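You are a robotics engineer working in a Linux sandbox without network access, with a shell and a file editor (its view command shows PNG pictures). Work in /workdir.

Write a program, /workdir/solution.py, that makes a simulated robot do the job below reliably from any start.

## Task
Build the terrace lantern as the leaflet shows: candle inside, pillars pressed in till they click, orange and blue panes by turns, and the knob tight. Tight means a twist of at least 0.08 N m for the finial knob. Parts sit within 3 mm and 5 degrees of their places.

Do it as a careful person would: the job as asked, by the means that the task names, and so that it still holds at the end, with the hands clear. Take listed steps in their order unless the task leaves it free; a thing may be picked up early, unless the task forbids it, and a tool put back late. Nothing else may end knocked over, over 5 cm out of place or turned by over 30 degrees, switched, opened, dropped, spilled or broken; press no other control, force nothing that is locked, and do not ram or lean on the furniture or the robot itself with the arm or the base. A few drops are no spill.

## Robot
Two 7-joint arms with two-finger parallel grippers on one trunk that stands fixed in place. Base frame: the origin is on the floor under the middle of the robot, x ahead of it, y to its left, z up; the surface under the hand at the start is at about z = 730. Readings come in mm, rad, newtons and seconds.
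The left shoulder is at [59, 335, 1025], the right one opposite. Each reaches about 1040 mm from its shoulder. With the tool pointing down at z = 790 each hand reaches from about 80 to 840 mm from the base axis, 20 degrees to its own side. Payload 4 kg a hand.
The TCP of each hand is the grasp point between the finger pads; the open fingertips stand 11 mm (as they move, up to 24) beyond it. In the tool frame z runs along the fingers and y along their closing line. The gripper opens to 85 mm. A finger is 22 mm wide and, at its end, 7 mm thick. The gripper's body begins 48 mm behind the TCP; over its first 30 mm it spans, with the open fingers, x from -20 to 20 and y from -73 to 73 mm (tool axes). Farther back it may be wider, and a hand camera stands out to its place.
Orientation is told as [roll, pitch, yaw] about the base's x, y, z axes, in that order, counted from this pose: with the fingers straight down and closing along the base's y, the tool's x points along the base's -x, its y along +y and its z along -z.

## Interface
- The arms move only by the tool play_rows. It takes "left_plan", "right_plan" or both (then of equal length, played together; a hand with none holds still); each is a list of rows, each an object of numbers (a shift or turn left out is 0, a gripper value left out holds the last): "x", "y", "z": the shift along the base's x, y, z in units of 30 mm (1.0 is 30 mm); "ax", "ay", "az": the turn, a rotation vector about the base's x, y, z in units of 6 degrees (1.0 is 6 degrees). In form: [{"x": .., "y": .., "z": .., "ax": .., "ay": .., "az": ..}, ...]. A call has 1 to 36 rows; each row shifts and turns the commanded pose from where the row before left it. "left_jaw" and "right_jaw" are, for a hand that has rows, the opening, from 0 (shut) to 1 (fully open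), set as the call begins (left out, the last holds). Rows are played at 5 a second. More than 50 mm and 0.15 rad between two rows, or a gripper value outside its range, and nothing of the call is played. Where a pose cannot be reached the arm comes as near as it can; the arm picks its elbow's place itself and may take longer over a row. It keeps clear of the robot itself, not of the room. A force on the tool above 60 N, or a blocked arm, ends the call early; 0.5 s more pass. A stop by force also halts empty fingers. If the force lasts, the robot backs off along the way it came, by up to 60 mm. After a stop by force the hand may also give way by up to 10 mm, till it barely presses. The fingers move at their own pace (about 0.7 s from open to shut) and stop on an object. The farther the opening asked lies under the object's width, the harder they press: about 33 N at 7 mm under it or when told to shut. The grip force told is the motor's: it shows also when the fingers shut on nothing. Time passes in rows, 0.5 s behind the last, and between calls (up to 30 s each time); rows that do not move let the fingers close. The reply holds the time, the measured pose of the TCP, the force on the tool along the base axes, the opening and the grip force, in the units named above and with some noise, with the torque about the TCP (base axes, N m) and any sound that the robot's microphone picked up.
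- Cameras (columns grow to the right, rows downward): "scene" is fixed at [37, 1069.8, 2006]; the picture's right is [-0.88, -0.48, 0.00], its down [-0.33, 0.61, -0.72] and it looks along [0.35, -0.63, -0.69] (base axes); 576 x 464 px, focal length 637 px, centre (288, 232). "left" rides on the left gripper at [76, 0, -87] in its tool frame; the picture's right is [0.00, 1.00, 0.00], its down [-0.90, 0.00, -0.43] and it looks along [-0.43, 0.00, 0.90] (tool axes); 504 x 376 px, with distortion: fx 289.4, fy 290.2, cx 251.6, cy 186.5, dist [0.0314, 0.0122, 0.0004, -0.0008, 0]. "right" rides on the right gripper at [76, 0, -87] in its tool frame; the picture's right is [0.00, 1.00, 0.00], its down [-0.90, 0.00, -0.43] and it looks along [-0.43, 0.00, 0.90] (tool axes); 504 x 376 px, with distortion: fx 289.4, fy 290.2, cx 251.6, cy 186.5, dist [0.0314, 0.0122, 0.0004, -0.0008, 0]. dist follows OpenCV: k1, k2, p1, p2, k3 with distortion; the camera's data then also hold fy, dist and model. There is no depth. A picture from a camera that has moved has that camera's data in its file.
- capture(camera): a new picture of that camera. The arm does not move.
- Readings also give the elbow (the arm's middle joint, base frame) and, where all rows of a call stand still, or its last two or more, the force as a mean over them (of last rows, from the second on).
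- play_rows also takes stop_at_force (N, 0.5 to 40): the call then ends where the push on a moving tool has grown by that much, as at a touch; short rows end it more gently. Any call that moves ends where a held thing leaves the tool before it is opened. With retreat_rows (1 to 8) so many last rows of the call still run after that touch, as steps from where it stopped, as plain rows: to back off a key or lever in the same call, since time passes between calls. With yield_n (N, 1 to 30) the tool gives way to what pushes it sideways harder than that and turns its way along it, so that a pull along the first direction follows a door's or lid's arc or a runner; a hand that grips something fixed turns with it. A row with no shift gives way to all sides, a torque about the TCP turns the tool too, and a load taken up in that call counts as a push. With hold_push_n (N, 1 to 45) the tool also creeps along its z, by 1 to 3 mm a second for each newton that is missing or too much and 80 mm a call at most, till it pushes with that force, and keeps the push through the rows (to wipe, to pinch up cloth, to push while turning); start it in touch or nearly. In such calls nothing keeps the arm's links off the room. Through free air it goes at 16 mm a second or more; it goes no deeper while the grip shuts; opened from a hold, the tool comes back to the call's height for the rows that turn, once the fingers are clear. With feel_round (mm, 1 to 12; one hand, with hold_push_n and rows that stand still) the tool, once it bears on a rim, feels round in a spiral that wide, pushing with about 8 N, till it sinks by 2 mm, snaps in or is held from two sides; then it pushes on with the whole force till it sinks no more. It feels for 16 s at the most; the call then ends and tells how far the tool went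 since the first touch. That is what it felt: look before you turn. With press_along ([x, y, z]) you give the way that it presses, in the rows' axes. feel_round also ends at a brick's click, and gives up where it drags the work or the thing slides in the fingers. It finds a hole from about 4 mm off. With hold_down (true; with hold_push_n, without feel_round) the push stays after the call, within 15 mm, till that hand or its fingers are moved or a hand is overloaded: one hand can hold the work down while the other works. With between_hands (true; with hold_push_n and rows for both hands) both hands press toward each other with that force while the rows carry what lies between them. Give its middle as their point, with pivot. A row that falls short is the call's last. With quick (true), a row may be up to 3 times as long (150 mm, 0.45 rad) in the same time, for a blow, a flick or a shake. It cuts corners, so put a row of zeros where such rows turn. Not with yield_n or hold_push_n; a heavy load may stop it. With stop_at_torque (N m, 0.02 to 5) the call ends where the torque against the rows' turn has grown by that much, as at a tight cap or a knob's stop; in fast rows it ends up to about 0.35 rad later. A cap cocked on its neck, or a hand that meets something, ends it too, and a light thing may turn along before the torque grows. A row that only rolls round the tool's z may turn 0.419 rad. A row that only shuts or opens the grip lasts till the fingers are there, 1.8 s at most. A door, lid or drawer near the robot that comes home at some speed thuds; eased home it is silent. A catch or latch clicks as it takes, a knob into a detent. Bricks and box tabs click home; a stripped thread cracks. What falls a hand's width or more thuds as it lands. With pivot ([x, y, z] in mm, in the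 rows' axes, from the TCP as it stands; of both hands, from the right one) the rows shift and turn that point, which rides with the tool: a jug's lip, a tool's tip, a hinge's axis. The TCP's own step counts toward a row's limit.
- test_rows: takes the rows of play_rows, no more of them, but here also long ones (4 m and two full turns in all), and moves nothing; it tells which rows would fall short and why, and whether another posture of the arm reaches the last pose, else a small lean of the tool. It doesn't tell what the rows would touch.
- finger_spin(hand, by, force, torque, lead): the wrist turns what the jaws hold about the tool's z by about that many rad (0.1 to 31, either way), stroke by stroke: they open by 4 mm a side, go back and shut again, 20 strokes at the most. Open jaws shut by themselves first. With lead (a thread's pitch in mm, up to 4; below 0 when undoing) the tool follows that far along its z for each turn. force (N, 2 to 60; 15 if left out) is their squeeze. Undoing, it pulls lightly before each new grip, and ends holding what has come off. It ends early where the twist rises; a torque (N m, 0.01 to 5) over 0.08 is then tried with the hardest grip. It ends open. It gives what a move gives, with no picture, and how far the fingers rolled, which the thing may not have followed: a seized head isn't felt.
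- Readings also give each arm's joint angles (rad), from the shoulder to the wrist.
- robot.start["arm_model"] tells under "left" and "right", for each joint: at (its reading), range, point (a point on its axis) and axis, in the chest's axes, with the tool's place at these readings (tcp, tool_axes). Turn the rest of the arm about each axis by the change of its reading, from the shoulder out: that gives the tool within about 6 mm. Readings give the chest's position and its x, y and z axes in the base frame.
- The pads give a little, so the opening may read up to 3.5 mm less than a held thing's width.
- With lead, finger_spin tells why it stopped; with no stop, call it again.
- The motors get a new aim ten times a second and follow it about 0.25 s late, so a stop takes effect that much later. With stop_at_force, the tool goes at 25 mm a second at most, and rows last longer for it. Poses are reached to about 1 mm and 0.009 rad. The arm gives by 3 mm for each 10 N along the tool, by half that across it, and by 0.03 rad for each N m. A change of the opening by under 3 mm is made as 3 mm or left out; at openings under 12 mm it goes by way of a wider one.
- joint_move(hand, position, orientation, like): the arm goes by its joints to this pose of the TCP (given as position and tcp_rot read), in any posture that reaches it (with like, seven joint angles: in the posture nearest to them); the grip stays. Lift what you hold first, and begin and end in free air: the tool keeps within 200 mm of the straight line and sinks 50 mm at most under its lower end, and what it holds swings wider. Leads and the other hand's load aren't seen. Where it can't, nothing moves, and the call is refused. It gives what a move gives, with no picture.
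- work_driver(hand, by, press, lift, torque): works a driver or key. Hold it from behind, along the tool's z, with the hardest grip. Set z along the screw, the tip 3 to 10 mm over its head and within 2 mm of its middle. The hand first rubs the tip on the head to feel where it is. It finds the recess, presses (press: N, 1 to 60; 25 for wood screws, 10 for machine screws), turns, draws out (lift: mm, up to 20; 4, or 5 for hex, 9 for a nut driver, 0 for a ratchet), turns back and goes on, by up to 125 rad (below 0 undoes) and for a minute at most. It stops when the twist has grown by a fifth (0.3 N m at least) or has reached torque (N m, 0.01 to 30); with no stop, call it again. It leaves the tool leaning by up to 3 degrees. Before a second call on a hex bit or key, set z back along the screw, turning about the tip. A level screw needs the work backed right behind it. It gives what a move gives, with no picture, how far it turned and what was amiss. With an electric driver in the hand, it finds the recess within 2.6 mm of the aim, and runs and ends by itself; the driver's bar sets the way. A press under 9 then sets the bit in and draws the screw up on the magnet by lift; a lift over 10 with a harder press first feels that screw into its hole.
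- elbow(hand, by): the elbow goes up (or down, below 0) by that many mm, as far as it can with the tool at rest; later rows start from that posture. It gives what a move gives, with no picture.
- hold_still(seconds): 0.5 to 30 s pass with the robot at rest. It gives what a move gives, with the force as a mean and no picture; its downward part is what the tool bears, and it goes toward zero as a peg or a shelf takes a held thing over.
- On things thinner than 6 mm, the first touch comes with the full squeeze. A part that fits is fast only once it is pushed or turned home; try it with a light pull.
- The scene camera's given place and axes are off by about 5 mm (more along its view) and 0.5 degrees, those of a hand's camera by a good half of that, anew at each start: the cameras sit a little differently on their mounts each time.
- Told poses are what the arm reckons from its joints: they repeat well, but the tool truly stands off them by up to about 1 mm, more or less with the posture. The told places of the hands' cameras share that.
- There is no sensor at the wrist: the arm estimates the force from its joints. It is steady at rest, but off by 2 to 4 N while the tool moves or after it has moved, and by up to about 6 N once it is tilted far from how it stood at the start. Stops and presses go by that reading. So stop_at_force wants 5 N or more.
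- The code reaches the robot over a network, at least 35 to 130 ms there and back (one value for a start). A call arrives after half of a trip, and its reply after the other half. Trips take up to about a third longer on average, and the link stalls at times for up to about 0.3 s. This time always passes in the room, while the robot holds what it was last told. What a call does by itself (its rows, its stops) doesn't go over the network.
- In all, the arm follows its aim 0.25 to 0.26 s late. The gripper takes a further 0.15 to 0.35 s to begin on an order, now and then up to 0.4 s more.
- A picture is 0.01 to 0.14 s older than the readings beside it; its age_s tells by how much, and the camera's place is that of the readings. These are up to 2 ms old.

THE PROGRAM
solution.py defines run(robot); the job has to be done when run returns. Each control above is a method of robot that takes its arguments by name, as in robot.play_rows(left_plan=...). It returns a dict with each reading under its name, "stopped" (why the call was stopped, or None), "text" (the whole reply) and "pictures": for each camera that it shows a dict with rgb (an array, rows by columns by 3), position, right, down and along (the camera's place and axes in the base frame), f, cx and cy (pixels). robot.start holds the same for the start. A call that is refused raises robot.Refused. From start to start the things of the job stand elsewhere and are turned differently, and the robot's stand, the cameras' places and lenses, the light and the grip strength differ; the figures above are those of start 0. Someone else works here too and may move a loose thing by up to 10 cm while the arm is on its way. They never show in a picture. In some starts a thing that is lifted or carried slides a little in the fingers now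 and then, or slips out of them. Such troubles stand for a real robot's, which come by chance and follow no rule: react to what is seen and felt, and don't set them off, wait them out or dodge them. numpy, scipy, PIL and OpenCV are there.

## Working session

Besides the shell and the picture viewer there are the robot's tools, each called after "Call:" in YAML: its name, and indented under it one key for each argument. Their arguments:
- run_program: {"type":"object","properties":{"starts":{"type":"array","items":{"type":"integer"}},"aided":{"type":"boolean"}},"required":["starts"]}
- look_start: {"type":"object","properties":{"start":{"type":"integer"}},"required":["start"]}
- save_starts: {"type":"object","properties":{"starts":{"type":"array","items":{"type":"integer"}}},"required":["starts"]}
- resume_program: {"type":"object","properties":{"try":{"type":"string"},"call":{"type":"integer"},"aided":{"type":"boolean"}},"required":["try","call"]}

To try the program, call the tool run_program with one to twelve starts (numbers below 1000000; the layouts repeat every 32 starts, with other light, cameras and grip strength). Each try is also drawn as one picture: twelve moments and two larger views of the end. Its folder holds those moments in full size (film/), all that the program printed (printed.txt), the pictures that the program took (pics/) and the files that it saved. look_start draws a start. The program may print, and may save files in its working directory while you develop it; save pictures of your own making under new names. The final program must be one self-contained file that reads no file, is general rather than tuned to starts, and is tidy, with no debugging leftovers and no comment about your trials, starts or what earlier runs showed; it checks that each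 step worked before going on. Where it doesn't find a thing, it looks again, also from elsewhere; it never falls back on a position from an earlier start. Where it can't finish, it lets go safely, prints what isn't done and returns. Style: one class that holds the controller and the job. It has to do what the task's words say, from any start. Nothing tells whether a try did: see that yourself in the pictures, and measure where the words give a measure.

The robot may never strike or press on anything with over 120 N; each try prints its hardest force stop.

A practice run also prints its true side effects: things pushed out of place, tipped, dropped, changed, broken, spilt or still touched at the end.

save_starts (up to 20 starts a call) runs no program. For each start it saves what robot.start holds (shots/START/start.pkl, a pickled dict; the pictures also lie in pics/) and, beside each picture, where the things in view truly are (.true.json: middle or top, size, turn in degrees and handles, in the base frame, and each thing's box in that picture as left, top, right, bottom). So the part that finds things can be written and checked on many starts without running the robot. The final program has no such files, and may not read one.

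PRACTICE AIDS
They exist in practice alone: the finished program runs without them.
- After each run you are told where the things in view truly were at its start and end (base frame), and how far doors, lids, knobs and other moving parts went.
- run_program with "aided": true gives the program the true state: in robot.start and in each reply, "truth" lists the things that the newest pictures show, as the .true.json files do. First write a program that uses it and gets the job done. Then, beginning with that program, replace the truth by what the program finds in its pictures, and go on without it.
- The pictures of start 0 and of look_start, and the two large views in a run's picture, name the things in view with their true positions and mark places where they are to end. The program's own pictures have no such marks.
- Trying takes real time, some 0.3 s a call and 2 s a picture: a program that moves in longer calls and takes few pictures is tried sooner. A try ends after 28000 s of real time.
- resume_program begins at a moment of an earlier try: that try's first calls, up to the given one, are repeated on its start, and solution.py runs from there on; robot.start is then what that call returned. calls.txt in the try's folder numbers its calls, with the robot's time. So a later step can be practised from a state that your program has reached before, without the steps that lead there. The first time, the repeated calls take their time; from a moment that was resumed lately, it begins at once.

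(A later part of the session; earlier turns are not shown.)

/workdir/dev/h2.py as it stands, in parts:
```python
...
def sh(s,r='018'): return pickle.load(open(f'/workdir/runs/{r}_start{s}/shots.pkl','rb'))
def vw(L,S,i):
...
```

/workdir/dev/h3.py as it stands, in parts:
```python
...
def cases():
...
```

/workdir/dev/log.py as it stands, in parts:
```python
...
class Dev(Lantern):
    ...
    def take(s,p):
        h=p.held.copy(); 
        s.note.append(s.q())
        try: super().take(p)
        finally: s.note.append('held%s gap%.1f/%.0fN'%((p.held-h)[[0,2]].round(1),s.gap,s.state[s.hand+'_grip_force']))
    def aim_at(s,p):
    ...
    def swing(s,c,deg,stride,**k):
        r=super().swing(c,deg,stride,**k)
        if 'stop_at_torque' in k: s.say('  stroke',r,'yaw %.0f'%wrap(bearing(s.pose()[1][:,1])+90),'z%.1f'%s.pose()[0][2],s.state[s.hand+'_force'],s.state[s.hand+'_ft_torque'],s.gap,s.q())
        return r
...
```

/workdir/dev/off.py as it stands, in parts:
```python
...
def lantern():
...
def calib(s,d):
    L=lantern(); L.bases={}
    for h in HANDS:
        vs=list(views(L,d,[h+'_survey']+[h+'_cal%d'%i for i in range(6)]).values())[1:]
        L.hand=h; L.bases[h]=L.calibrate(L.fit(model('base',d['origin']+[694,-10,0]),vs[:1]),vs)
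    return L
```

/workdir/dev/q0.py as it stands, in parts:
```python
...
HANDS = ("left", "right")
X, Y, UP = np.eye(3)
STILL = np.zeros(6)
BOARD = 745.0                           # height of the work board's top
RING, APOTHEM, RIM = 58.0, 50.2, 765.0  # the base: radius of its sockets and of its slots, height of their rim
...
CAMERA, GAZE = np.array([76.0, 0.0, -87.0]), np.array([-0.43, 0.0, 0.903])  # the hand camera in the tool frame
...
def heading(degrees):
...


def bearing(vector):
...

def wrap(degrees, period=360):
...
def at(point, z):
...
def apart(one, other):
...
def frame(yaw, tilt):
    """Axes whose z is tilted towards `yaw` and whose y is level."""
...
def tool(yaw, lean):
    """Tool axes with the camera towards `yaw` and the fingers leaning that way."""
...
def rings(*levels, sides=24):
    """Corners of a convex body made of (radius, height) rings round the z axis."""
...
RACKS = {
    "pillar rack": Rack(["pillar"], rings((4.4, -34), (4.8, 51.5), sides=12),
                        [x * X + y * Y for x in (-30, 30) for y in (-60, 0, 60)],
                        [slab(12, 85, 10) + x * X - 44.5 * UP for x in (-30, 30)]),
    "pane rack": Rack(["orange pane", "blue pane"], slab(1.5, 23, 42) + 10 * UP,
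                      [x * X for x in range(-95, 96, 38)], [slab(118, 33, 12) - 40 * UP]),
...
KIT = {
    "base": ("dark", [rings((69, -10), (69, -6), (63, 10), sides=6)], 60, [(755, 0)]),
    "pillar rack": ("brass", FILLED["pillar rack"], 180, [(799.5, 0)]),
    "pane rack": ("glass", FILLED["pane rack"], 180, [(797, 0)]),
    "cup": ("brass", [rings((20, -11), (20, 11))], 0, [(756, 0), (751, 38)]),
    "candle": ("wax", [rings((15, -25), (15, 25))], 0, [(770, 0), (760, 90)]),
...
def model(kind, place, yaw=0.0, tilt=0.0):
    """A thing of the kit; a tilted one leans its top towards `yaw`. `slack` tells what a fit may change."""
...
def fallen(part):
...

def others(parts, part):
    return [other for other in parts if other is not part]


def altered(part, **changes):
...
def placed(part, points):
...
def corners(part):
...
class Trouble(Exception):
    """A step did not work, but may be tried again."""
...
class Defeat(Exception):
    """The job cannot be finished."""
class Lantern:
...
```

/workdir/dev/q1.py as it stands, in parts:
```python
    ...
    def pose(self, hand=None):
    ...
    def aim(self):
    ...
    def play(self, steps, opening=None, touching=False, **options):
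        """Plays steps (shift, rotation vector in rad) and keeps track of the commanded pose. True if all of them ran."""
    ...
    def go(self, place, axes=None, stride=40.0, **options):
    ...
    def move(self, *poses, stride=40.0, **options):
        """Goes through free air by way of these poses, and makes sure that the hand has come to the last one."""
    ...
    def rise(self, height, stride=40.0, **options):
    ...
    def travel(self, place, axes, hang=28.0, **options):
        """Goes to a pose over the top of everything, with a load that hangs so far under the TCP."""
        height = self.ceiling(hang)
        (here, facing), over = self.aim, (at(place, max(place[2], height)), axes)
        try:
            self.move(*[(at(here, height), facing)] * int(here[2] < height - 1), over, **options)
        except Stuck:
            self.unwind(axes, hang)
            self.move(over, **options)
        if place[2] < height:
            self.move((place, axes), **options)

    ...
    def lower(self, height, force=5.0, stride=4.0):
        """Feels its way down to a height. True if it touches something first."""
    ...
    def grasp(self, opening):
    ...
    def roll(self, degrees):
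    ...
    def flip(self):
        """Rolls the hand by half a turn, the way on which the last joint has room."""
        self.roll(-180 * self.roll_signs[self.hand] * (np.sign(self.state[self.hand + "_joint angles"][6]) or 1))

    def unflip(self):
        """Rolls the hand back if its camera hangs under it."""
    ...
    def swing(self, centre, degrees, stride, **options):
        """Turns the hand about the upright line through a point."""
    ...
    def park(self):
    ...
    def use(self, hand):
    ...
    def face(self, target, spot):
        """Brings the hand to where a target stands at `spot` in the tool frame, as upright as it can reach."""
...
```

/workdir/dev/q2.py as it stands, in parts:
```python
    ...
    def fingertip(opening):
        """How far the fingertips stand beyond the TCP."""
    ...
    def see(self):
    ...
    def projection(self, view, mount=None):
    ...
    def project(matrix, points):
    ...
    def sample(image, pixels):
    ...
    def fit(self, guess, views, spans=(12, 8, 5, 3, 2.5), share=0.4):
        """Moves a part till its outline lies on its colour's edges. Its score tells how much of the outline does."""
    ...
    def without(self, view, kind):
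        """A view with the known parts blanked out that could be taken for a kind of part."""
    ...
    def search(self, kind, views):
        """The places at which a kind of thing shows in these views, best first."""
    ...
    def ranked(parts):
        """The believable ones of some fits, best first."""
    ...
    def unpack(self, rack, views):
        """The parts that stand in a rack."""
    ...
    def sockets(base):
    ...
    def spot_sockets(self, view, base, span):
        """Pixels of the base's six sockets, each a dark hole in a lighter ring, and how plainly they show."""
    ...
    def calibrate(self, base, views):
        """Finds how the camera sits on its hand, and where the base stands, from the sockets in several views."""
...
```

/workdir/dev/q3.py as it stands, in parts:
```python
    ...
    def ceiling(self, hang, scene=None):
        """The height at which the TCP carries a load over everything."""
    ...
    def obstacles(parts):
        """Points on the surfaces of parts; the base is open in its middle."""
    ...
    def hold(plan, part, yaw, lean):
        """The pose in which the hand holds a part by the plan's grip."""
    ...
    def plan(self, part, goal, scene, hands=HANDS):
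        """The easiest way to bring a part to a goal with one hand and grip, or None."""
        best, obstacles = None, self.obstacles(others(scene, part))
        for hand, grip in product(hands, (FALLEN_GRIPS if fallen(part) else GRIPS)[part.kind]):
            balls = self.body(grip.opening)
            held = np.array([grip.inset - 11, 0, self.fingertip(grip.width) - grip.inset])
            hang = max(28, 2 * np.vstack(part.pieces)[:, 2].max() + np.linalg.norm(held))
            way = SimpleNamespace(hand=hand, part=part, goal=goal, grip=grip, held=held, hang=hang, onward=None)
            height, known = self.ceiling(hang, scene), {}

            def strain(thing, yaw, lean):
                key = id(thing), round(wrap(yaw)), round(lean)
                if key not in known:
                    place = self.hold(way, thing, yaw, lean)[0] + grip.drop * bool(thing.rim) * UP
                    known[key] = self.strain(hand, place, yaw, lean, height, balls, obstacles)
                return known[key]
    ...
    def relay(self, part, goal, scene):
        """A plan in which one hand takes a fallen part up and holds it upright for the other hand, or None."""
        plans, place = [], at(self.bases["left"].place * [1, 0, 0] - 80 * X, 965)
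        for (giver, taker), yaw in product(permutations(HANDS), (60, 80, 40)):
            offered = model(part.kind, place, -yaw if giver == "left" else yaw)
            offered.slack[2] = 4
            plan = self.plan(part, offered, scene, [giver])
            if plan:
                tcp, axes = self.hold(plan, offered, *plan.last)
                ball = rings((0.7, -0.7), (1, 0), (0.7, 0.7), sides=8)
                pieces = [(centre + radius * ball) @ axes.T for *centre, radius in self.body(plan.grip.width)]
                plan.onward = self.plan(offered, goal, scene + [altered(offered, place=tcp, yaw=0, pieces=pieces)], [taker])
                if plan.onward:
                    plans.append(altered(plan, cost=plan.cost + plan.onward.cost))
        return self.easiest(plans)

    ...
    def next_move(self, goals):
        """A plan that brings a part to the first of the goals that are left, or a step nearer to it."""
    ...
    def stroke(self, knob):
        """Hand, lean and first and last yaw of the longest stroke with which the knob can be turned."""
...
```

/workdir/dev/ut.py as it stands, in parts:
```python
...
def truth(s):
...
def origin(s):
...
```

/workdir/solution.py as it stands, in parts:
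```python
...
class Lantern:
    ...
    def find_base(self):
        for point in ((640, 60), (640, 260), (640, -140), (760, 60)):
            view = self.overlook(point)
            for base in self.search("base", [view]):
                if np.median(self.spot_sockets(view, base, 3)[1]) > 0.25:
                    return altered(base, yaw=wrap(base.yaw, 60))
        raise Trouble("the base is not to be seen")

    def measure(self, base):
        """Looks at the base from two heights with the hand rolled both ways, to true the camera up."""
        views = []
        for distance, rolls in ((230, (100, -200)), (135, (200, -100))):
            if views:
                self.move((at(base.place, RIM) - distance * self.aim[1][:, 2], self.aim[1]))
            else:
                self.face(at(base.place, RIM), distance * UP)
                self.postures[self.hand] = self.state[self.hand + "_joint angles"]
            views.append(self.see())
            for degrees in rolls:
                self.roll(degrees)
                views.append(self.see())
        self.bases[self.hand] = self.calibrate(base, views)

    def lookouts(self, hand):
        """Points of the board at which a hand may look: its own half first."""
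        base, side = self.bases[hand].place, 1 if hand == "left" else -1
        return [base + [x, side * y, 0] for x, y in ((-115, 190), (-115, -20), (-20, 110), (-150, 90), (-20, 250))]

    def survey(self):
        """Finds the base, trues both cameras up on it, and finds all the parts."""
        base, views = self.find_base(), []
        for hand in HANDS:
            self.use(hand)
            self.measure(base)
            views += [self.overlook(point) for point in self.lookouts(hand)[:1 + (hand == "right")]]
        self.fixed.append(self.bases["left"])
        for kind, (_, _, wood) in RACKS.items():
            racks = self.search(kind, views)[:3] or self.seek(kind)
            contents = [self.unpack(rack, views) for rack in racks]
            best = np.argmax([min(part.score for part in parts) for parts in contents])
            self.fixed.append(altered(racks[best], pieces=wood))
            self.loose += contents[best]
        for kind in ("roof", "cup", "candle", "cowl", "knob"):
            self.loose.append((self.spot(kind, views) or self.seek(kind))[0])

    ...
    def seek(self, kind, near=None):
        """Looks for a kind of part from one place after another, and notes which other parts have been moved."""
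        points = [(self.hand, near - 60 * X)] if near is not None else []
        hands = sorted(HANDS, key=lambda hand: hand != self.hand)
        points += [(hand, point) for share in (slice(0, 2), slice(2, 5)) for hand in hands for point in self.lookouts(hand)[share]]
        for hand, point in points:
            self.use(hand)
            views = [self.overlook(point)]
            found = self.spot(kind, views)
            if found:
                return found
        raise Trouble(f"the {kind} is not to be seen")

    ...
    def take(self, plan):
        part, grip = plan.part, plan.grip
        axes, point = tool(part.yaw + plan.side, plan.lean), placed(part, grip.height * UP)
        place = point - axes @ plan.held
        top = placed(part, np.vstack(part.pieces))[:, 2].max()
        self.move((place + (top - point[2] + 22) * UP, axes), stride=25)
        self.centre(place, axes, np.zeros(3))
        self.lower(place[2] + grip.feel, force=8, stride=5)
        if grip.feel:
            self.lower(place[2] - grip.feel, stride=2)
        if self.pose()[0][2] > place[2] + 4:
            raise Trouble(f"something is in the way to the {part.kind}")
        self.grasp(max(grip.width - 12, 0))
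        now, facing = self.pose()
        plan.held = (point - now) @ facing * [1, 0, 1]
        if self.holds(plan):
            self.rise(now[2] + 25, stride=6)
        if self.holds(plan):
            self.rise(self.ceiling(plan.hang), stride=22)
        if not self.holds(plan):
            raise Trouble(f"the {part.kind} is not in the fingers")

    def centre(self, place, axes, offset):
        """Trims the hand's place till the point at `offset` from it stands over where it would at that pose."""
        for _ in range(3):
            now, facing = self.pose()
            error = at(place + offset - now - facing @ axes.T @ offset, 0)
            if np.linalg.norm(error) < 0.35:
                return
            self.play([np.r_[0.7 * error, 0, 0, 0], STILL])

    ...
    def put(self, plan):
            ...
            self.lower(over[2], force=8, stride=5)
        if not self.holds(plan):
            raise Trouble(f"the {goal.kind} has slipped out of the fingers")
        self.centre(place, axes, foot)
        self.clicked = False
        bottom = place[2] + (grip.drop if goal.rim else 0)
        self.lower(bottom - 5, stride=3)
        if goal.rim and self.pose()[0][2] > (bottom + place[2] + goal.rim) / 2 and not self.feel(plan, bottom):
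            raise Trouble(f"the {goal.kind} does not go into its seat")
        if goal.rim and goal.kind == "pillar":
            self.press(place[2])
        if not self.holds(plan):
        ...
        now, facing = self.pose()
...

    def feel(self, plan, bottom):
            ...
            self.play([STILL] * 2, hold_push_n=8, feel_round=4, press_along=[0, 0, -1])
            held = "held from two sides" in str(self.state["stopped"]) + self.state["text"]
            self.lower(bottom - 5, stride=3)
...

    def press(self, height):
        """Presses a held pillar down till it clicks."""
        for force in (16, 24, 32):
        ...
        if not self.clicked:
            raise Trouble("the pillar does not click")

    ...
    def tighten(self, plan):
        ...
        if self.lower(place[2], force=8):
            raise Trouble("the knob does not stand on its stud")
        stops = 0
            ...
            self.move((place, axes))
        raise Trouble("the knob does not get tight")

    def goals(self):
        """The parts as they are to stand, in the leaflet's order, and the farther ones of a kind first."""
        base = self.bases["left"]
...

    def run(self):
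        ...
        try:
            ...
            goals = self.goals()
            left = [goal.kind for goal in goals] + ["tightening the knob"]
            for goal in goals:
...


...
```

```bash
cd /workdir/dev && cat > q4.py <<'E'

    # ------------------------------------------------------------------ finding

    def overlook(self, point, distance=420):
        self.face(at(point, BOARD), CAMERA + distance * GAZE)
        return self.see()

    def find_base(self):
        for point in ((640, 60), (640, 260), (640, -140), (760, 60)):
            view = self.overlook(point)
            for base in self.search("base", [view]):
                if np.median(self.spot_sockets(view, base, 3)[1]) > 0.25:
                    return altered(base, yaw=wrap(base.yaw, 60))
        raise Defeat("the base is not to be seen")

    def measure(self, base):
        """Looks at the base from two heights with the hand rolled both ways, to true the camera up."""
        views = []
        for distance, rolls in ((230, (100, -200)), (135, (200, -100))):
            if views:
                self.move((at(base.place, RIM) - distance * self.aim[1][:, 2], self.aim[1]))
            else:
                self.face(at(base.place, RIM), distance * UP)
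                self.postures[self.hand] = self.state[self.hand + "_joint angles"]
            views.append(self.see())
            for degrees in rolls:
                self.roll(degrees)
                views.append(self.see())
        self.bases[self.hand] = self.calibrate(base, views)

    def lookouts(self, hand):
        """Points of the board at which a hand may look: its own half first."""
        base, side = self.bases[hand].place, 1 if hand == "left" else -1
        return [base + [x, side * y, 0] for x, y in ((-115, 190), (-115, -20), (20, 110), (-150, 90), (20, 280))]

    def glances(self, kind, near=None):
        """Views of the board from one place after another, till none is left."""
        points = [(self.hand, near - 60 * X), (self.hand, near + 60 * X)] if near is not None else []
        hands = sorted(HANDS, key=lambda hand: hand != self.hand)
        points += [(hand, point) for share in (slice(0, 2), slice(2, 5)) for hand in hands for point in self.lookouts(hand)[share]]
        for hand, point in points:
            with suppress(Stuck):
                self.use(hand)
                yield self.overlook(point)
        raise Defeat(f"the {kind} is not to be seen")

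    def survey(self):
        """Finds the base, trues both cameras up on it, and finds all the parts."""
        base, views = self.find_base(), []
        for hand in HANDS:
            self.use(hand)
            self.measure(base)
            views += [self.overlook(point) for point in self.lookouts(hand)[:1 + (hand == "right")]]
        self.fixed.append(self.bases["left"])
        for kind, rack in RACKS.items():
            glances = self.glances(kind)
            while not (racks := self.search(kind, views)[:3]):
                views.append(next(glances))
            contents = [self.unpack(found, views) for found in racks]
            best = np.argmax([min(part.score for part in parts) for parts in contents])
            self.fixed.append(altered(racks[best], pieces=rack.wood))
            self.loose += contents[best]
        for kind in ("roof", "cup", "candle", "cowl", "knob"):
            found = self.spot(kind, views)
            self.loose.append(found[0] if found and found[0].score > 0.72 and not fallen(found[0]) else self.seek(kind))

    def spot(self, kind, views):
        return self.search(kind, [self.without(view, kind) for view in views])

    def seek(self, kind, near=None):
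        """Looks for a kind of part all over the board, and makes sure of a find from close by."""
        for view in self.glances(kind, near):
            guesses = self.spot(kind, [view])
            while guesses:
                first = guesses[0]
                with suppress(Stuck):
                    views = [self.without(seen, kind) for seen in (view, self.overlook(first.place - 60 * X, 270))]
                    part = self.settle([guess for guess in guesses if apart(guess.place, first.place) < 25], views)
                    if part.score > 0.72:
                        return part
                guesses = [guess for guess in guesses[:6] if apart(guess.place, first.place) >= 25]

    def settle(self, guesses, views):
        """The best fit for a part that may have come to rest anyhow; it is taken to lie on the board if that fits as well."""
        plain = max((self.fit(guess, views) for guess in guesses), key=lambda part: part.score)
        ends = [plain] + [altered(plain, yaw=plain.yaw + 180)] * (plain.tilt == 90)
        fits = [self.fit(end, views) for end in ends]
        for end in ends:
            free = self.fit(altered(end, slack=np.maximum(end.slack, [0, 0, 20, 0, 15 * bool(end.tilt)])), views, (20, 12, 8, 5, 3, 2.5))
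            fits.append(altered(free, slack=end.slack, score=free.score - 0.06))
        part = max(fits, key=lambda fit: fit.score)
        if part.kind == "candle" and fallen(part):
            wicks = [placed(part, np.array([(0, y, z * end) for y in (-1, 0, 1) for z in (27, 28, 29)])) for end in (1, -1)]
            top, foot = (np.ptp(self.sample(views[-1].maps["light"], self.project(self.projection(views[-1]), wick))) for wick in wicks)
            return part if top > foot else altered(part, yaw=part.yaw + 180, tilt=180 - part.tilt)
        return part

    # ------------------------------------------------------------------ handling

    def holds(self, plan):
        return abs(self.gap - plan.grip.width) < min(3, plan.grip.width / 2)

    def inspect(self, plan):
        """Looks at the plan's part from just above its grip. Returns it as it is seen there, or None."""
        part, yaw = plan.part, plan.part.yaw + plan.side
        place, axes = self.hold(plan, part, yaw, plan.lean)
        back = axes @ (CAMERA - plan.held) @ heading(yaw) if plan.grip.shown else 0.9 * (plan.lean - 25)
        self.use(plan.hand)
        self.travel(place + 50 * UP - max(back, 0) * heading(yaw), axes, opening=plan.grip.opening)
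        guesses = [altered(part, pieces=plan.grip.shown or part.pieces)]
        if part.slack[4]:
            guesses += [model(part.kind, at(part.place, height), 180, tilt) for height, tilt in KIT[part.kind][3]]
        views = [self.see()]
        seen = self.ranked(self.fit(guess, views, (8, 5, 3, 2.5)) for guess in guesses)
        return altered(seen[0], pieces=part.pieces, failed=part.failed) if seen else None

    def sight(self, plan, near=None):
        """Brings the knowledge of the plan's part up to date. True if it lies as the plan has it."""
        part, seen = plan.part, self.inspect(plan)
        self.loose = others(self.loose, part)
        self.loose.append(seen or self.seek(part.kind, part.place if near is None else near))
        if not seen:
            return False
        plan.part, plan.lean = seen, plan.lean + (part.tilt - seen.tilt) * heading(plan.side)[0]
        return apart(seen.place, part.place) < 8 and abs(wrap(seen.yaw - part.yaw)) < 15 and abs(seen.tilt - part.tilt) < 12

    def centre(self, place, axes, offset):
        """Trims the hand's place till the point at `offset` from it stands over where it would at that pose."""
        for _ in range(3):
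            now, facing = self.pose()
            error = at(place + offset - now - facing @ axes.T @ offset, 0)
            if np.linalg.norm(error) < 0.35:
                return
            self.play([np.r_[0.7 * error, 0, 0, 0], STILL])

    def take(self, plan):
        """Comes down over a part and shuts the fingers on it."""
        part, grip = plan.part, plan.grip
        (place, axes), point = self.hold(plan, part, part.yaw + plan.side, plan.lean), placed(part, grip.height * UP)
        self.move((place + (corners(part)[:, 2].max() - point[2] + 22) * UP, axes), stride=25)
        self.centre(place, axes, np.zeros(3))
        self.lower(place[2] + grip.feel, force=8, stride=5)
        if grip.feel:
            self.lower(place[2] - grip.feel, stride=2)
        if self.pose()[0][2] > place[2] + 4:
            raise Trouble(f"something is in the way to the {part.kind}")
        self.grasp(max(grip.width - 12, 0))
        now, facing = self.pose()
        plan.held = (point - now) @ facing * [1, 0, 1]
        self.check(plan)

    def check(self, plan):
        if not self.holds(plan):
            raise Trouble(f"the {plan.part.kind} is not in the fingers")

    def lift(self, plan):
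        self.rise(self.aim[0][2] + 25, stride=6)
        self.rise(self.ceiling(plan.hang), stride=22)
        self.check(plan)

    def aim_at(self, plan):
        """Carries the part towards its goal, and returns the goal as this hand finds it."""
        goal, (yaw, lean) = plan.goal, plan.last
        rolled = lean < -25
        yaw, lean = (yaw + 180, -lean) if rolled else (yaw, lean)
        place = goal.place + self.bases[self.hand].place - self.bases["left"].place
        over = at(place - 35 * heading(yaw), max(self.ceiling(plan.hang), place[2]))
        if goal.rim and goal.kind in ("cowl", "knob"):
            self.travel(over - 0.9 * max(lean - 25, 0) * heading(yaw), tool(yaw, lean), plan.hang, stride=30)
            place = at(self.confirm(self.fixed[-1], self.see()).place, place[2])
        if rolled:
            self.travel(over, tool(yaw, lean), plan.hang, stride=30)
            self.flip()
        return altered(goal, place=place)

    def confirm(self, part, view):
        """A fitted part as a view shows it. If it has left its seat, it counts as loose again with all that came after it."""
        seen = self.fit(part, [view])
        if seen.score < 0.6:
            while any(part is other for other in self.fixed):
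                self.loose.append(altered(self.fixed.pop(), rim=0.0))
            raise Trouble(f"the {part.kind} does not show on the lantern")
        return seen

    def hand_over(self, plan):
        """Holds the part out upright, has the other hand take it, and draws back."""
        onward = plan.onward
        self.move(self.hold(plan, self.aim_at(plan), *plan.last))
        self.check(plan)
        self.hand = onward.hand
        try:
            onward.part = self.inspect(onward) or onward.part
            self.take(onward)
        except Trouble:
            self.grasp(onward.grip.opening)
            self.rise(self.aim[0][2] + 50, stride=15)
            self.park()
            raise
        finally:
            self.hand = plan.hand
        self.grasp(plan.grip.width + 16)
        self.go(self.aim[0] - 130 * self.aim[1][:, 2], stride=20)
        self.unflip()
        self.use(onward.hand)

    def put(self, plan):
        """Sets the held part down at its goal, and lets go of it once it is in its seat."""
        goal = self.aim_at(plan)
        place, axes = self.hold(plan, goal, *plan.last)
        foot = goal.place - np.vstack(goal.pieces)[:, 2].max() * (not goal.tilt) * UP - place
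        over = place + (goal.rim + 26) * UP
        if goal.rim and "pane" in goal.kind:
            aside = over - 7 * heading(goal.yaw) * np.sign(heading(goal.yaw)[0])
            self.travel(aside + 76 * UP, axes, plan.hang, stride=30)
            self.move((aside, axes), (over, axes), stride=20)
        else:
            self.travel(over, axes, plan.hang, stride=30)
        self.check(plan)
        self.clicked = False
        if not self.lower(over[2] - 19, force=8, stride=5):
            self.centre(place, axes, foot)
        bottom = place[2] + (plan.grip.drop if goal.rim else 0)
        self.lower(bottom - 5, stride=3)
        seated = not goal.rim or self.seat(plan, bottom)
        if goal.kind == "pillar":
            self.press(bottom)
        elif not seated:
            raise Trouble(f"the {goal.kind} does not go into its seat")
        self.check(plan)
        self.release(plan)

    def seat(self, plan, bottom):
        """True if a part that has been lowered till it bears is in its seat, or can be felt into it."""
        margin = (plan.goal.rim - plan.grip.drop) / 2
        if self.pose()[0][2] > bottom + margin and not plan.grip.drop:
            bottom += self.slide(plan)
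        if self.pose()[0][2] < bottom + margin:
            return True
        return self.probe(plan, bottom) if "pane" in plan.goal.kind else self.feel(plan, bottom)

    def slide(self, plan):
        """Sees how far the held part has slid down in the fingers, and takes that into its plan."""
        place, axes = self.pose()
        part = altered(plan.goal, place=place + axes @ plan.held - plan.grip.height * UP, slack=np.array([0.6, 0.6, 12, 0, 0]),
                       pieces=plan.grip.shown or plan.goal.pieces)
        slide = np.clip((part.place - self.fit(part, [self.see()], (22, 12, 6, 3, 2.5)).place)[2], 0, 25)
        plan.held = plan.held - slide * UP @ axes
        return slide

    def feel(self, plan, bottom):
        """Slides a round part about on the rim of its seat till it sinks in. True if it is in."""
        start = self.pose()[0][2]
        self.play([STILL] * 2, hold_push_n=8, feel_round=4, press_along=[0, 0, -1])
        caught = "held from two sides" in self.state["text"]
        self.lower(bottom - 5, stride=3)
        return caught or self.pose()[0][2] < max(start - 0.6 * plan.goal.rim, bottom + plan.goal.rim / 2)

    def probe(self, plan, bottom):
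        """Tries a pane lightly at one spot after another round its slot. True once it sinks in."""
        start, axes = self.pose()[0], frame(plan.goal.yaw, 0)
        circle = rings((0.8, -1.5), sides=6)
        for across, along in ((0, 0), (0, 1.5), (0, -1.5), (1.2, 0.8), (-1.2, -0.8), (1.2, -0.8), (-1.2, 0.8), (0, 3), (0, -3),
                              (1.2, 2.4), (-1.2, -2.4), (1.2, -2.4), (-1.2, 2.4)):
            spot = start + axes @ [across, along, 0]
            path = np.vstack([self.aim[0], at(self.aim[0], start[2] + 2.5), [spot + 2.5 * UP] * 2, [spot - 1.5 * UP] * 2, spot + circle])
            self.play([np.r_[step, 0, 0, 0] for step in np.diff(path, axis=0)], touching=True)
            self.lower(bottom - 5, stride=3)
            if self.pose()[0][2] < start[2] - 0.6 * (plan.goal.rim - plan.grip.drop):
                return True
        return False

    def press(self, height):
        """Presses a held pillar down till it clicks."""
        for force in (16, 24, 32):
            if not self.clicked:
                self.lower(height - 18, force, stride=2)
        if not self.clicked:
            raise Trouble("the pillar does not click")

    def release(self, plan):
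        self.grasp(min(plan.grip.opening, plan.grip.width + 14))
        self.rise(self.aim[0][2] + 30, stride=15)
        if plan.last[1] < -25:
            self.rise(self.ceiling(40))
            self.flip()

    def recover(self, plan):
        """Draws back after a mishap, and sets the part down where it was taken from if it is still held."""
        if not self.holds(plan):
            self.grasp(plan.grip.opening)
        with suppress(Trouble):
            self.rise(self.ceiling(plan.hang), stride=15)
            self.unflip()
            if self.holds(plan):
                place, axes = self.hold(plan, plan.part, plan.part.yaw + plan.side, plan.lean)
                self.travel(place + 45 * UP, axes, plan.hang, stride=30)
                self.lower(BOARD, stride=3)
                self.grasp(plan.grip.opening)
        if self.holds(plan):
            raise Defeat(f"the {plan.part.kind} can be neither fitted nor put back")

    def carry(self, plan):
        """Carries a plan out, unless its part turns out to lie otherwise."""
        if not self.sight(plan):
            return
        leg = plan
        try:
            self.take(plan)
            self.lift(plan)
            if plan.onward:
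                self.hand_over(plan)
                leg = plan.onward
            self.put(leg)
        except Trouble:
            plan.part.failed += ((plan.hand, plan.part.yaw + plan.side),)
            where = self.pose()[0]
            self.recover(leg)
            self.sight(plan, where)
            raise
        self.loose = others(self.loose, plan.part)
        (self.fixed if leg.goal.rim else self.loose).append(leg.goal)

    # ------------------------------------------------------------------ the job

    def twist(self, centre):
        """The torque on the hand about the upright line through a point, in N m."""
        arm = (self.pose()[0] - centre) / 1000
        return self.state[self.hand + "_ft_torque"][2] + np.cross(arm, self.state[self.hand + "_force"])[2]

    def tighten(self):
        """Screws the knob down, stroke by stroke, till it bears a twist."""
        cowl, knob = self.fixed[-2:]
        hand, lean, first, last = self.stroke(knob)
        axes, held = tool(first, lean), [-2, 0, self.fingertip(24) - 9]
        self.use(hand)
        self.travel(knob.place - axes @ held + 40 * UP, axes, opening=60)
        view = self.see()
        centre = at(self.confirm(cowl, view).place, knob.place[2])
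        self.confirm(knob, view)
        place = centre - axes @ held
        self.move((place + 30 * UP, axes), opening=38)
        if self.lower(place[2], force=8):
            raise Trouble("the knob does not stand on its stud")
        stops = 0
        for _ in range(int(3300 / (first - last))):
            self.grasp(12)
            self.go(self.aim[0] - 2 * UP, touching=True)
            stopped = not self.swing(centre, last - first, 8, touching=True, stop_at_torque=0.35)
            if stopped:
                self.swing(centre, -4, 2, touching=True)
            angle, twist = wrap(first - bearing(self.pose()[1][:, 1]) - 90), self.twist(centre)
            self.grasp(38)
            stops = stops + 1 if self.bears(twist - self.twist(centre)) else 0
            if stops == 2:
                return
            if angle > 20:
                self.swing(centre, angle, 20, quick=True)
            self.move((place, axes))
        raise Defeat("the knob does not get tight")

    def bears(self, twist):
        return twist > 0.15

    def goals(self):
        """The parts as they are to stand, in the leaflet's order, and the farther ones of a kind first."""
        base = self.bases["left"]
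        goals = [seated(kind, base.place) for kind in ("cup", "candle")]
        goals += [seated("pillar", socket) for socket in sorted(self.sockets(base), key=lambda socket: -socket[0])]
        for kind, angles in (("orange pane", (0, 120, 240)), ("blue pane", (60, 300, 180))):
            goals += [seated(kind, base.place + APOTHEM * heading(base.yaw + angle), base.yaw + angle) for angle in angles]
        return goals + [seated(kind, base.place, base.yaw) for kind in ("roof", "cowl", "knob")]

    def missing(self, goals):
        return [goal for goal in goals if not any(goal is part for part in self.fixed)]

    def build(self, goals):
        """Works through the goals, and chooses anew after each mishap."""
        mishaps = 0
        for _ in range(60):
            try:
                if not self.missing(goals):
                    return self.tighten()
                self.carry(self.next_move(self.missing(goals)))
            except Trouble:
                mishaps += 1
                if mishaps == 10:
                    raise
        raise Defeat("the parts do not stay in their places")

    def leave(self):
        """Sets down what the hand may still hold, and takes it clear."""
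        with suppress(Trouble, self.robot.Refused):
            if self.gap > 1.5 and self.state[self.hand + "_grip_force"] > 8:
                self.lower(BOARD, stride=3)
        with suppress(Trouble, self.robot.Refused):
            self.grasp(min(self.gap + 14, 85))
            self.rise(self.ceiling(40))
            self.unflip()
            self.park()

    def run(self):
        goals = []
        try:
            for self.hand in reversed(HANDS):
                self.flip()
                if self.hand == "right":
                    self.park()
            self.survey()
            goals = self.goals()
            self.build(goals)
        except (Trouble, Defeat, self.robot.Refused) as reason:
            left = [goal.kind for goal in self.missing(goals)] + ["tightening the knob"] if goals else ["everything"]
            print(f"Not done: {', '.join(left)} ({reason}).")
        self.leave()


def run(robot):
    Lantern(robot).run()
E
cat > g11.py <<'E'
from off import *
import sys
def world(s):
    o=origin(s); L=lantern(); T=truth(s)
    b=model('base',o+[694,-10,755]); L.bases={'left':b,'right':b}; L.fixed=[b]
    for k,c,y in (('pillar rack',[594,-205,799.5],0),('pane rack',[589,185,797],90)):
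        r=model(k,o+c,y); L.fixed.append(altered(r,pieces=RACKS[k].wood))
        for i,seat in enumerate(RACKS[k].seats): L.loose.append(altered(model('pillar' if 'pil' in k else ('blue pane' if i in (0,2,3) else 'orange pane'),placed(r,seat),y),pieces=[RACKS[k].shown]))
    rng=np.random.default_rng(s)
    for k,dflt in (('roof',[734,-225]),('cup',[699,190]),('candle',[699,265]),('cowl',[699,115]),('knob',[570,-75])):
        t=[t for t in T if (t['name']==k if k=='candle' else k in t['name'])]; h,tl=KIT[k][3][0]
        if not t: p=model(k,at(o[:2]+dflt,h),rng.uniform(0,360) if k in('knob','roof') else 0,tl)
        else:
            t=t[0]; tilted=10<t['tilt']<80; h,tl=KIT[k][3][int(tilted)]
            p=model(k,at(t['centre'],h),180 if tilted else rng.uniform(0,360) if k=='knob' else t['yaw'] if k=='roof' else 0,t['tilt'] if tilted else tl)
        L.loose.append(p)
    return L
def tag(plan): return f"{'' if plan.goal.rim else '~'}{plan.part.kind[:3]}{'E' if plan.grip.drop else ''}:{plan.hand[0]}{wrap(plan.part.yaw+plan.side):.0f}/{plan.lean}>{wrap(plan.last[0]):.0f}"+(f"/{plan.last[1]:.0f}" if plan.last[1]!=plan.lean else '')+f"({plan.cost:.0f})"
def dry(s):
    L=world(s); out=[]
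    def carry(plan):
        L.hand=plan.hand; L.loose=others(L.loose,plan.part); (L.fixed if plan.goal.rim else L.loose).append(plan.goal); out.append(tag(plan))
    L.carry=carry; L.tighten=lambda: out.append(str(np.round(L.stroke(L.fixed[-1])[1:]))); t0=time.time()
    try: L.build(L.goals())
    except Defeat as e: out.append('!!!! '+str(e))
    print(s,'%.0fs'%(time.time()-t0),' '.join(o for o in out if len(sys.argv)>1 and sys.argv[1]=='v' or o[0] in '!' or o[0]!='[' and int(o.split('(')[-1][:-1])>(34 if 'E' in o else 22)),sum(o[0]=='~' for o in out),flush=True)
if __name__=='__main__':
    for s in (map(int,sys.argv[2:]) if len(sys.argv)>1 else range(32)): dry(s)
E
sed -i "s/model('base',d\['origin'\]+\[694,-10,0\])/model('base',d['origin']+[694,-10,755])/" off.py
(python g11.py q $(seq 0 15) > o1.txt 2>&1 & python g11.py q $(seq 16 31) > o2.txt 2>&1; wait); cat o1.txt o2.txt | tr '\n' '|'
```

```text
0 8s ora:r0/45>90(39) 1|1 7s ora:r0/45>90(39) 0|2 6s ora:r0/45>90(39) 0|3 9s ora:l0/35>-90(29) 1|4 12s ora:r0/40>90(31) ~kno:l-20/16>-120(23) 2|5 10s ora:l0/40>-90(30) 2|6 8s ora:r0/45>90(39) 1|7 9s oraE:l-90/30>0(47) 1|8 8s oraE:l-90/25>0(44) 0|9 10s oraE:l-90/30>0(47) 1|10 10s ora:l0/40>-90(29) 1|11 11s ora:r0/45>90(39) 2|12 7s oraE:r90/30>0(43) 0|13 11s oraE:l-90/30>0(47) 2|14 10s oraE:l-90/25>0(44) 2|15 8s ora:l0/40>-90(29) 1|16 7s oraE:l-90/30>0(47) 1|17 10s oraE:l90/25>0(40) 1|18 7s ora:r0/40>90(31) 0|19 7s oraE:r90/30>0(43) 1|20 9s oraE:l-90/35>0(50) blu:l0/45>-90(30) 1|21 8s ora:l0/35>-90(29) 0|22 9s ora:r0/45>90(39) 1|23 8s ora:l0/40>-90(29) 1|24 9s ora:r0/45>90(39) 1|25 10s oraE:l-90/30>0(47) 1|26 8s oraE:r90/30>0(43) 1|27 8s ora:r0/40>90(31) 1|28 10s oraE:r90/30>0(43) 1|29 10s ora:r0/45>90(39) 2|30 10s oraE:l90/25>0(40) 1|31 10s oraE:l-90/25>0(44) 1|
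```

```bash
cd /workdir/dev; cat > h6.py <<'E'
from h2 import *
from g11 import world
def test(s,kind,i,true,gone):
    S=sh(s,'019'); L=lantern(); W=world(s%32); L.fixed=W.fixed
    L.loose=[p for p in W.loose if p.kind!=kind or (kind in('pillar','orange pane') and apart(p.place,gone)>10)]
    vs=[L.without(vw(L,S,j),kind) for j in (i,i+1)]; t=time.time()
    G=L.search(kind,vs[:1]); print(s,kind,[(g.place[:2].round().tolist(),round(wrap(g.yaw)),round(g.score,2)) for g in G[:6]],'%.1fs'%(time.time()-t))
    if G:
        p=L.settle([g for g in G if apart(g.place,G[0].place)<25],vs); print('   ->',(p.place-true).round(1),'yaw %.0f tilt %.0f s%.2f'%(wrap(p.yaw),p.tilt,p.score))
        f=L.fit(p,[vw(L,S,i+2)],(8,5,3,2.5)); print('   close',(f.place-true).round(1),'%.0f %.2f'%(wrap(f.yaw),f.score))
test(20,'pillar',26,[683,73,750],[724,-45]); test(20,'orange pane',30,[762,-8,746.5],[689,380]); test(100,'candle',21,[595,-183,760],None); test(100,'cup',17,[695,82,756],None)
from h3 import cases
out={}
for s,i,L,v,part,tr,yaw,lean,E in cases():
    if E: continue
    g=altered(part,slack=np.array([.6,.6,12,0,0]))
    if 'pane' in part.kind: g.pieces=PANE_TOP
    out.setdefault(part.kind[-4:],[]).append(((L.fit(g,[v],(22,12,6,3,2.5)).place-g.place)[2]-np.nan_to_num(tr[2])))
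for k,o in out.items(): print(k,np.round(o,1).tolist() if len(o)<10 else np.round(np.percentile(o,[0,10,50,90,100]),1))
E
python h6.py; cat > h7.py <<'E'
from g11 import *
rng=np.random.default_rng(1); res={}
for n in range(45):
    s=int(rng.integers(32)); L=world(s); G=L.goals(); kind=['pillar','orange pane','candle'][n%3]; k={'pillar':int(rng.integers(2,8)),'orange pane':int(rng.integers(8,14)),'candle':1}[kind]; kind=G[k].kind
    for g in G[:k+1]:
        p=next(p for p in L.loose if p.kind==g.kind); L.loose=others(L.loose,p)
    L.fixed+=G[:k]; ob=L.obstacles(L.loose+L.fixed); b=L.bases['left'].place
    while 1:
        p=model(kind,at(b+[rng.uniform(-150,60),rng.uniform(-200,250),0],KIT[kind][3][-1][0]),rng.uniform(0,360),90)
        if ob.query(L.obstacles([p]).data)[0].min()>1.5 and apart(p.place,b)>70: break
    L.loose.append(p); t=time.time(); pl=L.relay(p,G[k],L.loose+L.fixed)
    print(s,k,(p.place-b)[:2].round().astype(int),int(wrap(p.yaw)),(tag(pl)+' '+tag(pl.onward)) if pl else 'NONE '+kind+' room %.0f'%ob.query(L.obstacles([p]).data)[0].min(),'%.0fs'%(time.time()-t))
E
python h7.py
```

```text
20 pillar [([684.0, 74.0], -74, np.float64(0.97)), ([684.0, 75.0], -74, np.float64(0.97)), ([684.0, 75.0], -74, np.float64(0.97)), ([684.0, 74.0], 106, np.float64(0.86)), ([684.0, 74.0], 106, np.float64(0.86)), ([684.0, 74.0], 106, np.float64(0.86))] 0.7s
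15 5 [ -35 -188] -88 ~pil:r-89/6>60/96(42) pil:l-30/30>-30(6) 2s
30 11 [ 52 126] -165 NONE blue pane room 23 2s
29 1 [-19 150] -139 ~can:l41/6>120/-84(20) can:r30/20>45(11) 2s
5 6 [-142   38] 165 ~pil:r-15/6>-120/-84(15) pil:l-30/20>-30(0) 2s
11 10 [   8 -133] -64 NONE orange pane room 7 2s
20 1 [  15 -114] -71 NONE candle room 16 1s
11 3 [ 30 188] -44 ~pil:l-44/6>-60/96(22) pil:r30/35>45(14) 2s
2 10 [  52 -132] 173 NONE orange pane room 29 2s
11 1 [ -26 -189] -117 ~can:r62/6>-120/-84(33) can:l-30/35>-75(12) 1s
13 4 [ 24 198] -122 ~pil:r58/50>-120/-40(76) pil:l-45/50>-15(38) 2s
8 12 [-29 237] -81 NONE blue pane room 12 2s
24 1 [-44 153] 106 NONE candle room 9 1s
28 6 [-40 -61] 142 NONE pillar room 5 1s
16 13 [ 27 222] 8 NONE blue pane room 45 2s
3 1 [ 6 93] -141 ~can:l38/0>120/-90(40) can:r60/50>90(35) 2s
11 4 [  24 -172] 33 NONE pillar room 14 1s
16 12 [-149  -35] 21 ~blu:l21/0>-40/90(25) blu:r50/40>30(20) 3s
24 1 [   7 -143] -69 ~can:r-70/0>40/90(29) can:l-50/40>-75(16) 2s
11 6 [ -36 -104] -79 ~pil:r100/6>-100/-84(23) pil:l-40/25>-45(4) 2s
5 9 [-113   18] 135 ~ora:r135/0>80/90(79) oraE:l-100/50>-60(61) 3s
15 1 [ 24 166] -27 NONE candle room 67 2s
15 3 [-116   -1] 158 ~pil:l-22/0>120/-90(16) pil:r30/35>45(14) 2s
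3 13 [ 53 111] -60 NONE blue pane room 17 2s
12 1 [ 48 166] -7 ~can:l-7/12>-60/102(31) can:r30/35>60(17) 2s
13 3 [-129   14] -129 ~pil:l-130/0>-40/90(32) pil:r50/50>45(23) 3s
15 10 [  3 191] 17 NONE orange pane room 18 2s
12 1 [-42 -83] 140 ~can:l-39/25>100/-65(50) can:r10/45>45(22) 2s
14 5 [-32 191] 71 NONE pillar room 22 1s
5 8 [ 19 200] -33 NONE orange pane room 35 2s
12 1 [-129  -31] 164 NONE candle room 2 1s
11 7 [ -94 -191] 103 NONE pillar room 2 1s
13 12 [ 45 193] 48 ~blu:l49/20>-60/110(43) blu:r30/35>30(9) 1s
1 1 [-37 199] -95 NONE candle room 18 1s
21 5 [-121   -9] -167 ~pil:r13/12>-120/-78(21) pil:l-30/25>-30(6) 2s
7 8 [ 53 247] 15 NONE orange pane room 69 1s
19 1 [ 46 206] -102 NONE candle room 99 1s
7 6 [-107   -5] -46 ~pil:r-46/20>80/110(42) pil:l-25/25>-30(3) 3s
23 10 [-44 219] 83 NONE orange pane room 2 1s
26 1 [-17 241] -96 ~can:l84/0>140/-90(34) can:r35/25>45(12) 2s
15 5 [ 38 -78] -4 ~pil:r-5/20>80/110(49) pil:l-25/25>-30(5) 3s
5 13 [ 12 228] 81 ~blu:l-99/0>100/-90(44) blu:r10/50>90(34) 2s
15 1 [ 31 215] -23 NONE candle room 74 2s
3 5 [  26 -101] -144 ~pil:r36/25>-120/-65(29) pil:l-30/35>-45(11) 2s
16 11 [ 18 201] -7 NONE blue pane room 32 2s
3 1 [-127   -4] -69 ~can:r111/16>-120/-74(23) can:l-30/20>-15(6) 2sTraceback (most recent call last):
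  File "/workdir/dev/h6.py", line 11, in <module>
    test(20,'pillar',26,[683,73,750],[724,-45]); test(20,'orange pane',30,[762,-8,746.5],[689,380]); test(100,'candle',21,[595,-183,760],None); test(100,'cup',17,[695,82,756],None)
    ~~~~^^^^^^^^^^^^^^^^^^^^^^^^^^^^^^^^^^^^^^^
  File "/workdir/dev/h6.py", line 9, in test
    p=L.settle([g for g in G if apart(g.place,G[0].place)<25],vs); print('   ->',(p.place-true).round(1),'yaw %.0f tilt %.0f s%.2f'%(wrap(p.yaw),p.tilt,p.score))
  File "<string>", line 815, in settle
TypeError: can't multiply sequence by non-int of type 'numpy.bool'
```

```bash
cd /workdir/dev && python - <<'E'
s=open('q4.py').read()
s=s.replace("[altered(plain, yaw=plain.yaw + 180)] * (plain.tilt == 90)","[reverse(plain)] * int(plain.tilt > 60)").replace("altered(part, yaw=part.yaw + 180, tilt=180 - part.tilt)","reverse(part)")
open('q4.py','w').write(s)
s=open('q0.py').read()
s=s.replace('''def others(''','''def reverse(part):
    """A lying part end for end."""
    return altered(part, yaw=part.yaw + 180, tilt=180 - part.tilt)


def others(''')
open('q0.py','w').write(s)
s=open('q3.py').read()
s=s.replace('''            hang = max(28, 2 * np.vstack(part.pieces)[:, 2].max() + np.linalg.norm(held))
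''','''            hang = max(28, (1 if fallen(part) else 2) * np.vstack(part.pieces)[:, 2].max() + np.linalg.norm(held))
''')
s=s.replace('''        for (giver, taker), yaw in product(permutations(HANDS), (60, 80, 40)):''','''        scene, ends = others(scene, part), [part] + [reverse(part)] * ("pane" in part.kind)
        for (giver, taker), yaw, end in product(permutations(HANDS), (60, 80, 40), ends):''').replace("plan = self.plan(part, offered, scene, [giver])","plan = self.plan(end, offered, scene, [giver])")
open('q3.py','w').write(s)
E
python h6.py
```

```text
20 pillar [([684.0, 74.0], -74, np.float64(0.97)), ([684.0, 75.0], -74, np.float64(0.97)), ([684.0, 75.0], -74, np.float64(0.97)), ([684.0, 74.0], 106, np.float64(0.86)), ([684.0, 74.0], 106, np.float64(0.86)), ([684.0, 74.0], 106, np.float64(0.86))] 0.7s
   -> [1.  0.4 0. ] yaw -74 tilt 90 s0.98
   close [0.7 0.7 0. ] -74 0.82
20 orange pane [([762.0, -7.0], 0, np.float64(0.99)), ([762.0, -7.0], 180, np.float64(0.99))] 0.4s
   -> [ 0.2 -0.3  0. ] yaw -1 tilt 90 s0.93
   close [ 0.4 -0.4  0. ] -1 0.98
100 candle [([596.0, -183.0], 80, np.float64(1.0)), ([596.0, -183.0], -100, np.float64(1.0)), ([593.0, -189.0], 0, np.float64(0.58)), ([895.0, 32.0], 86, np.float64(0.57)), ([895.0, 32.0], -94, np.float64(0.57)), ([476.0, -88.0], 89, np.float64(0.57))] 0.4s
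   -> [ 1.4 -0.1  0. ] yaw -100 tilt 90 s0.99
   close [ 1.8 -0.1  0. ] -100 0.94
100 cup [([695.0, 83.0], 0, np.float64(1.0)), ([695.0, 83.0], 0, np.float64(1.0)), ([695.0, 83.0], 0, np.float64(1.0)), ([695.0, 83.0], 0, np.float64(1.0)), ([694.0, 82.0], -171, np.float64(1.0)), ([694.0, 82.0], -172, np.float64(1.0))] 0.1s
   -> [0.3 0.3 0. ] yaw 0 tilt 0 s1.00
   close [0.7 0.3 0. ] 0 1.00
cup [-2.2, -0.7, -1.6, 0.2, 0.2, -2.0, -2.0, -0.5]
ndle [-2.2, -2.7, -2.6, -2.2, -2.6, -2.0]
llar [-2.5 -1.7 -0.5  1.3  7.9]
pane [-10.5  -2.4  -0.5   1.2   1.9]
roof [1.2, 1.6, 1.5]
cowl [1.5, -1.4, 0.8]
knob [0.6, 0.1, 0.2]
```

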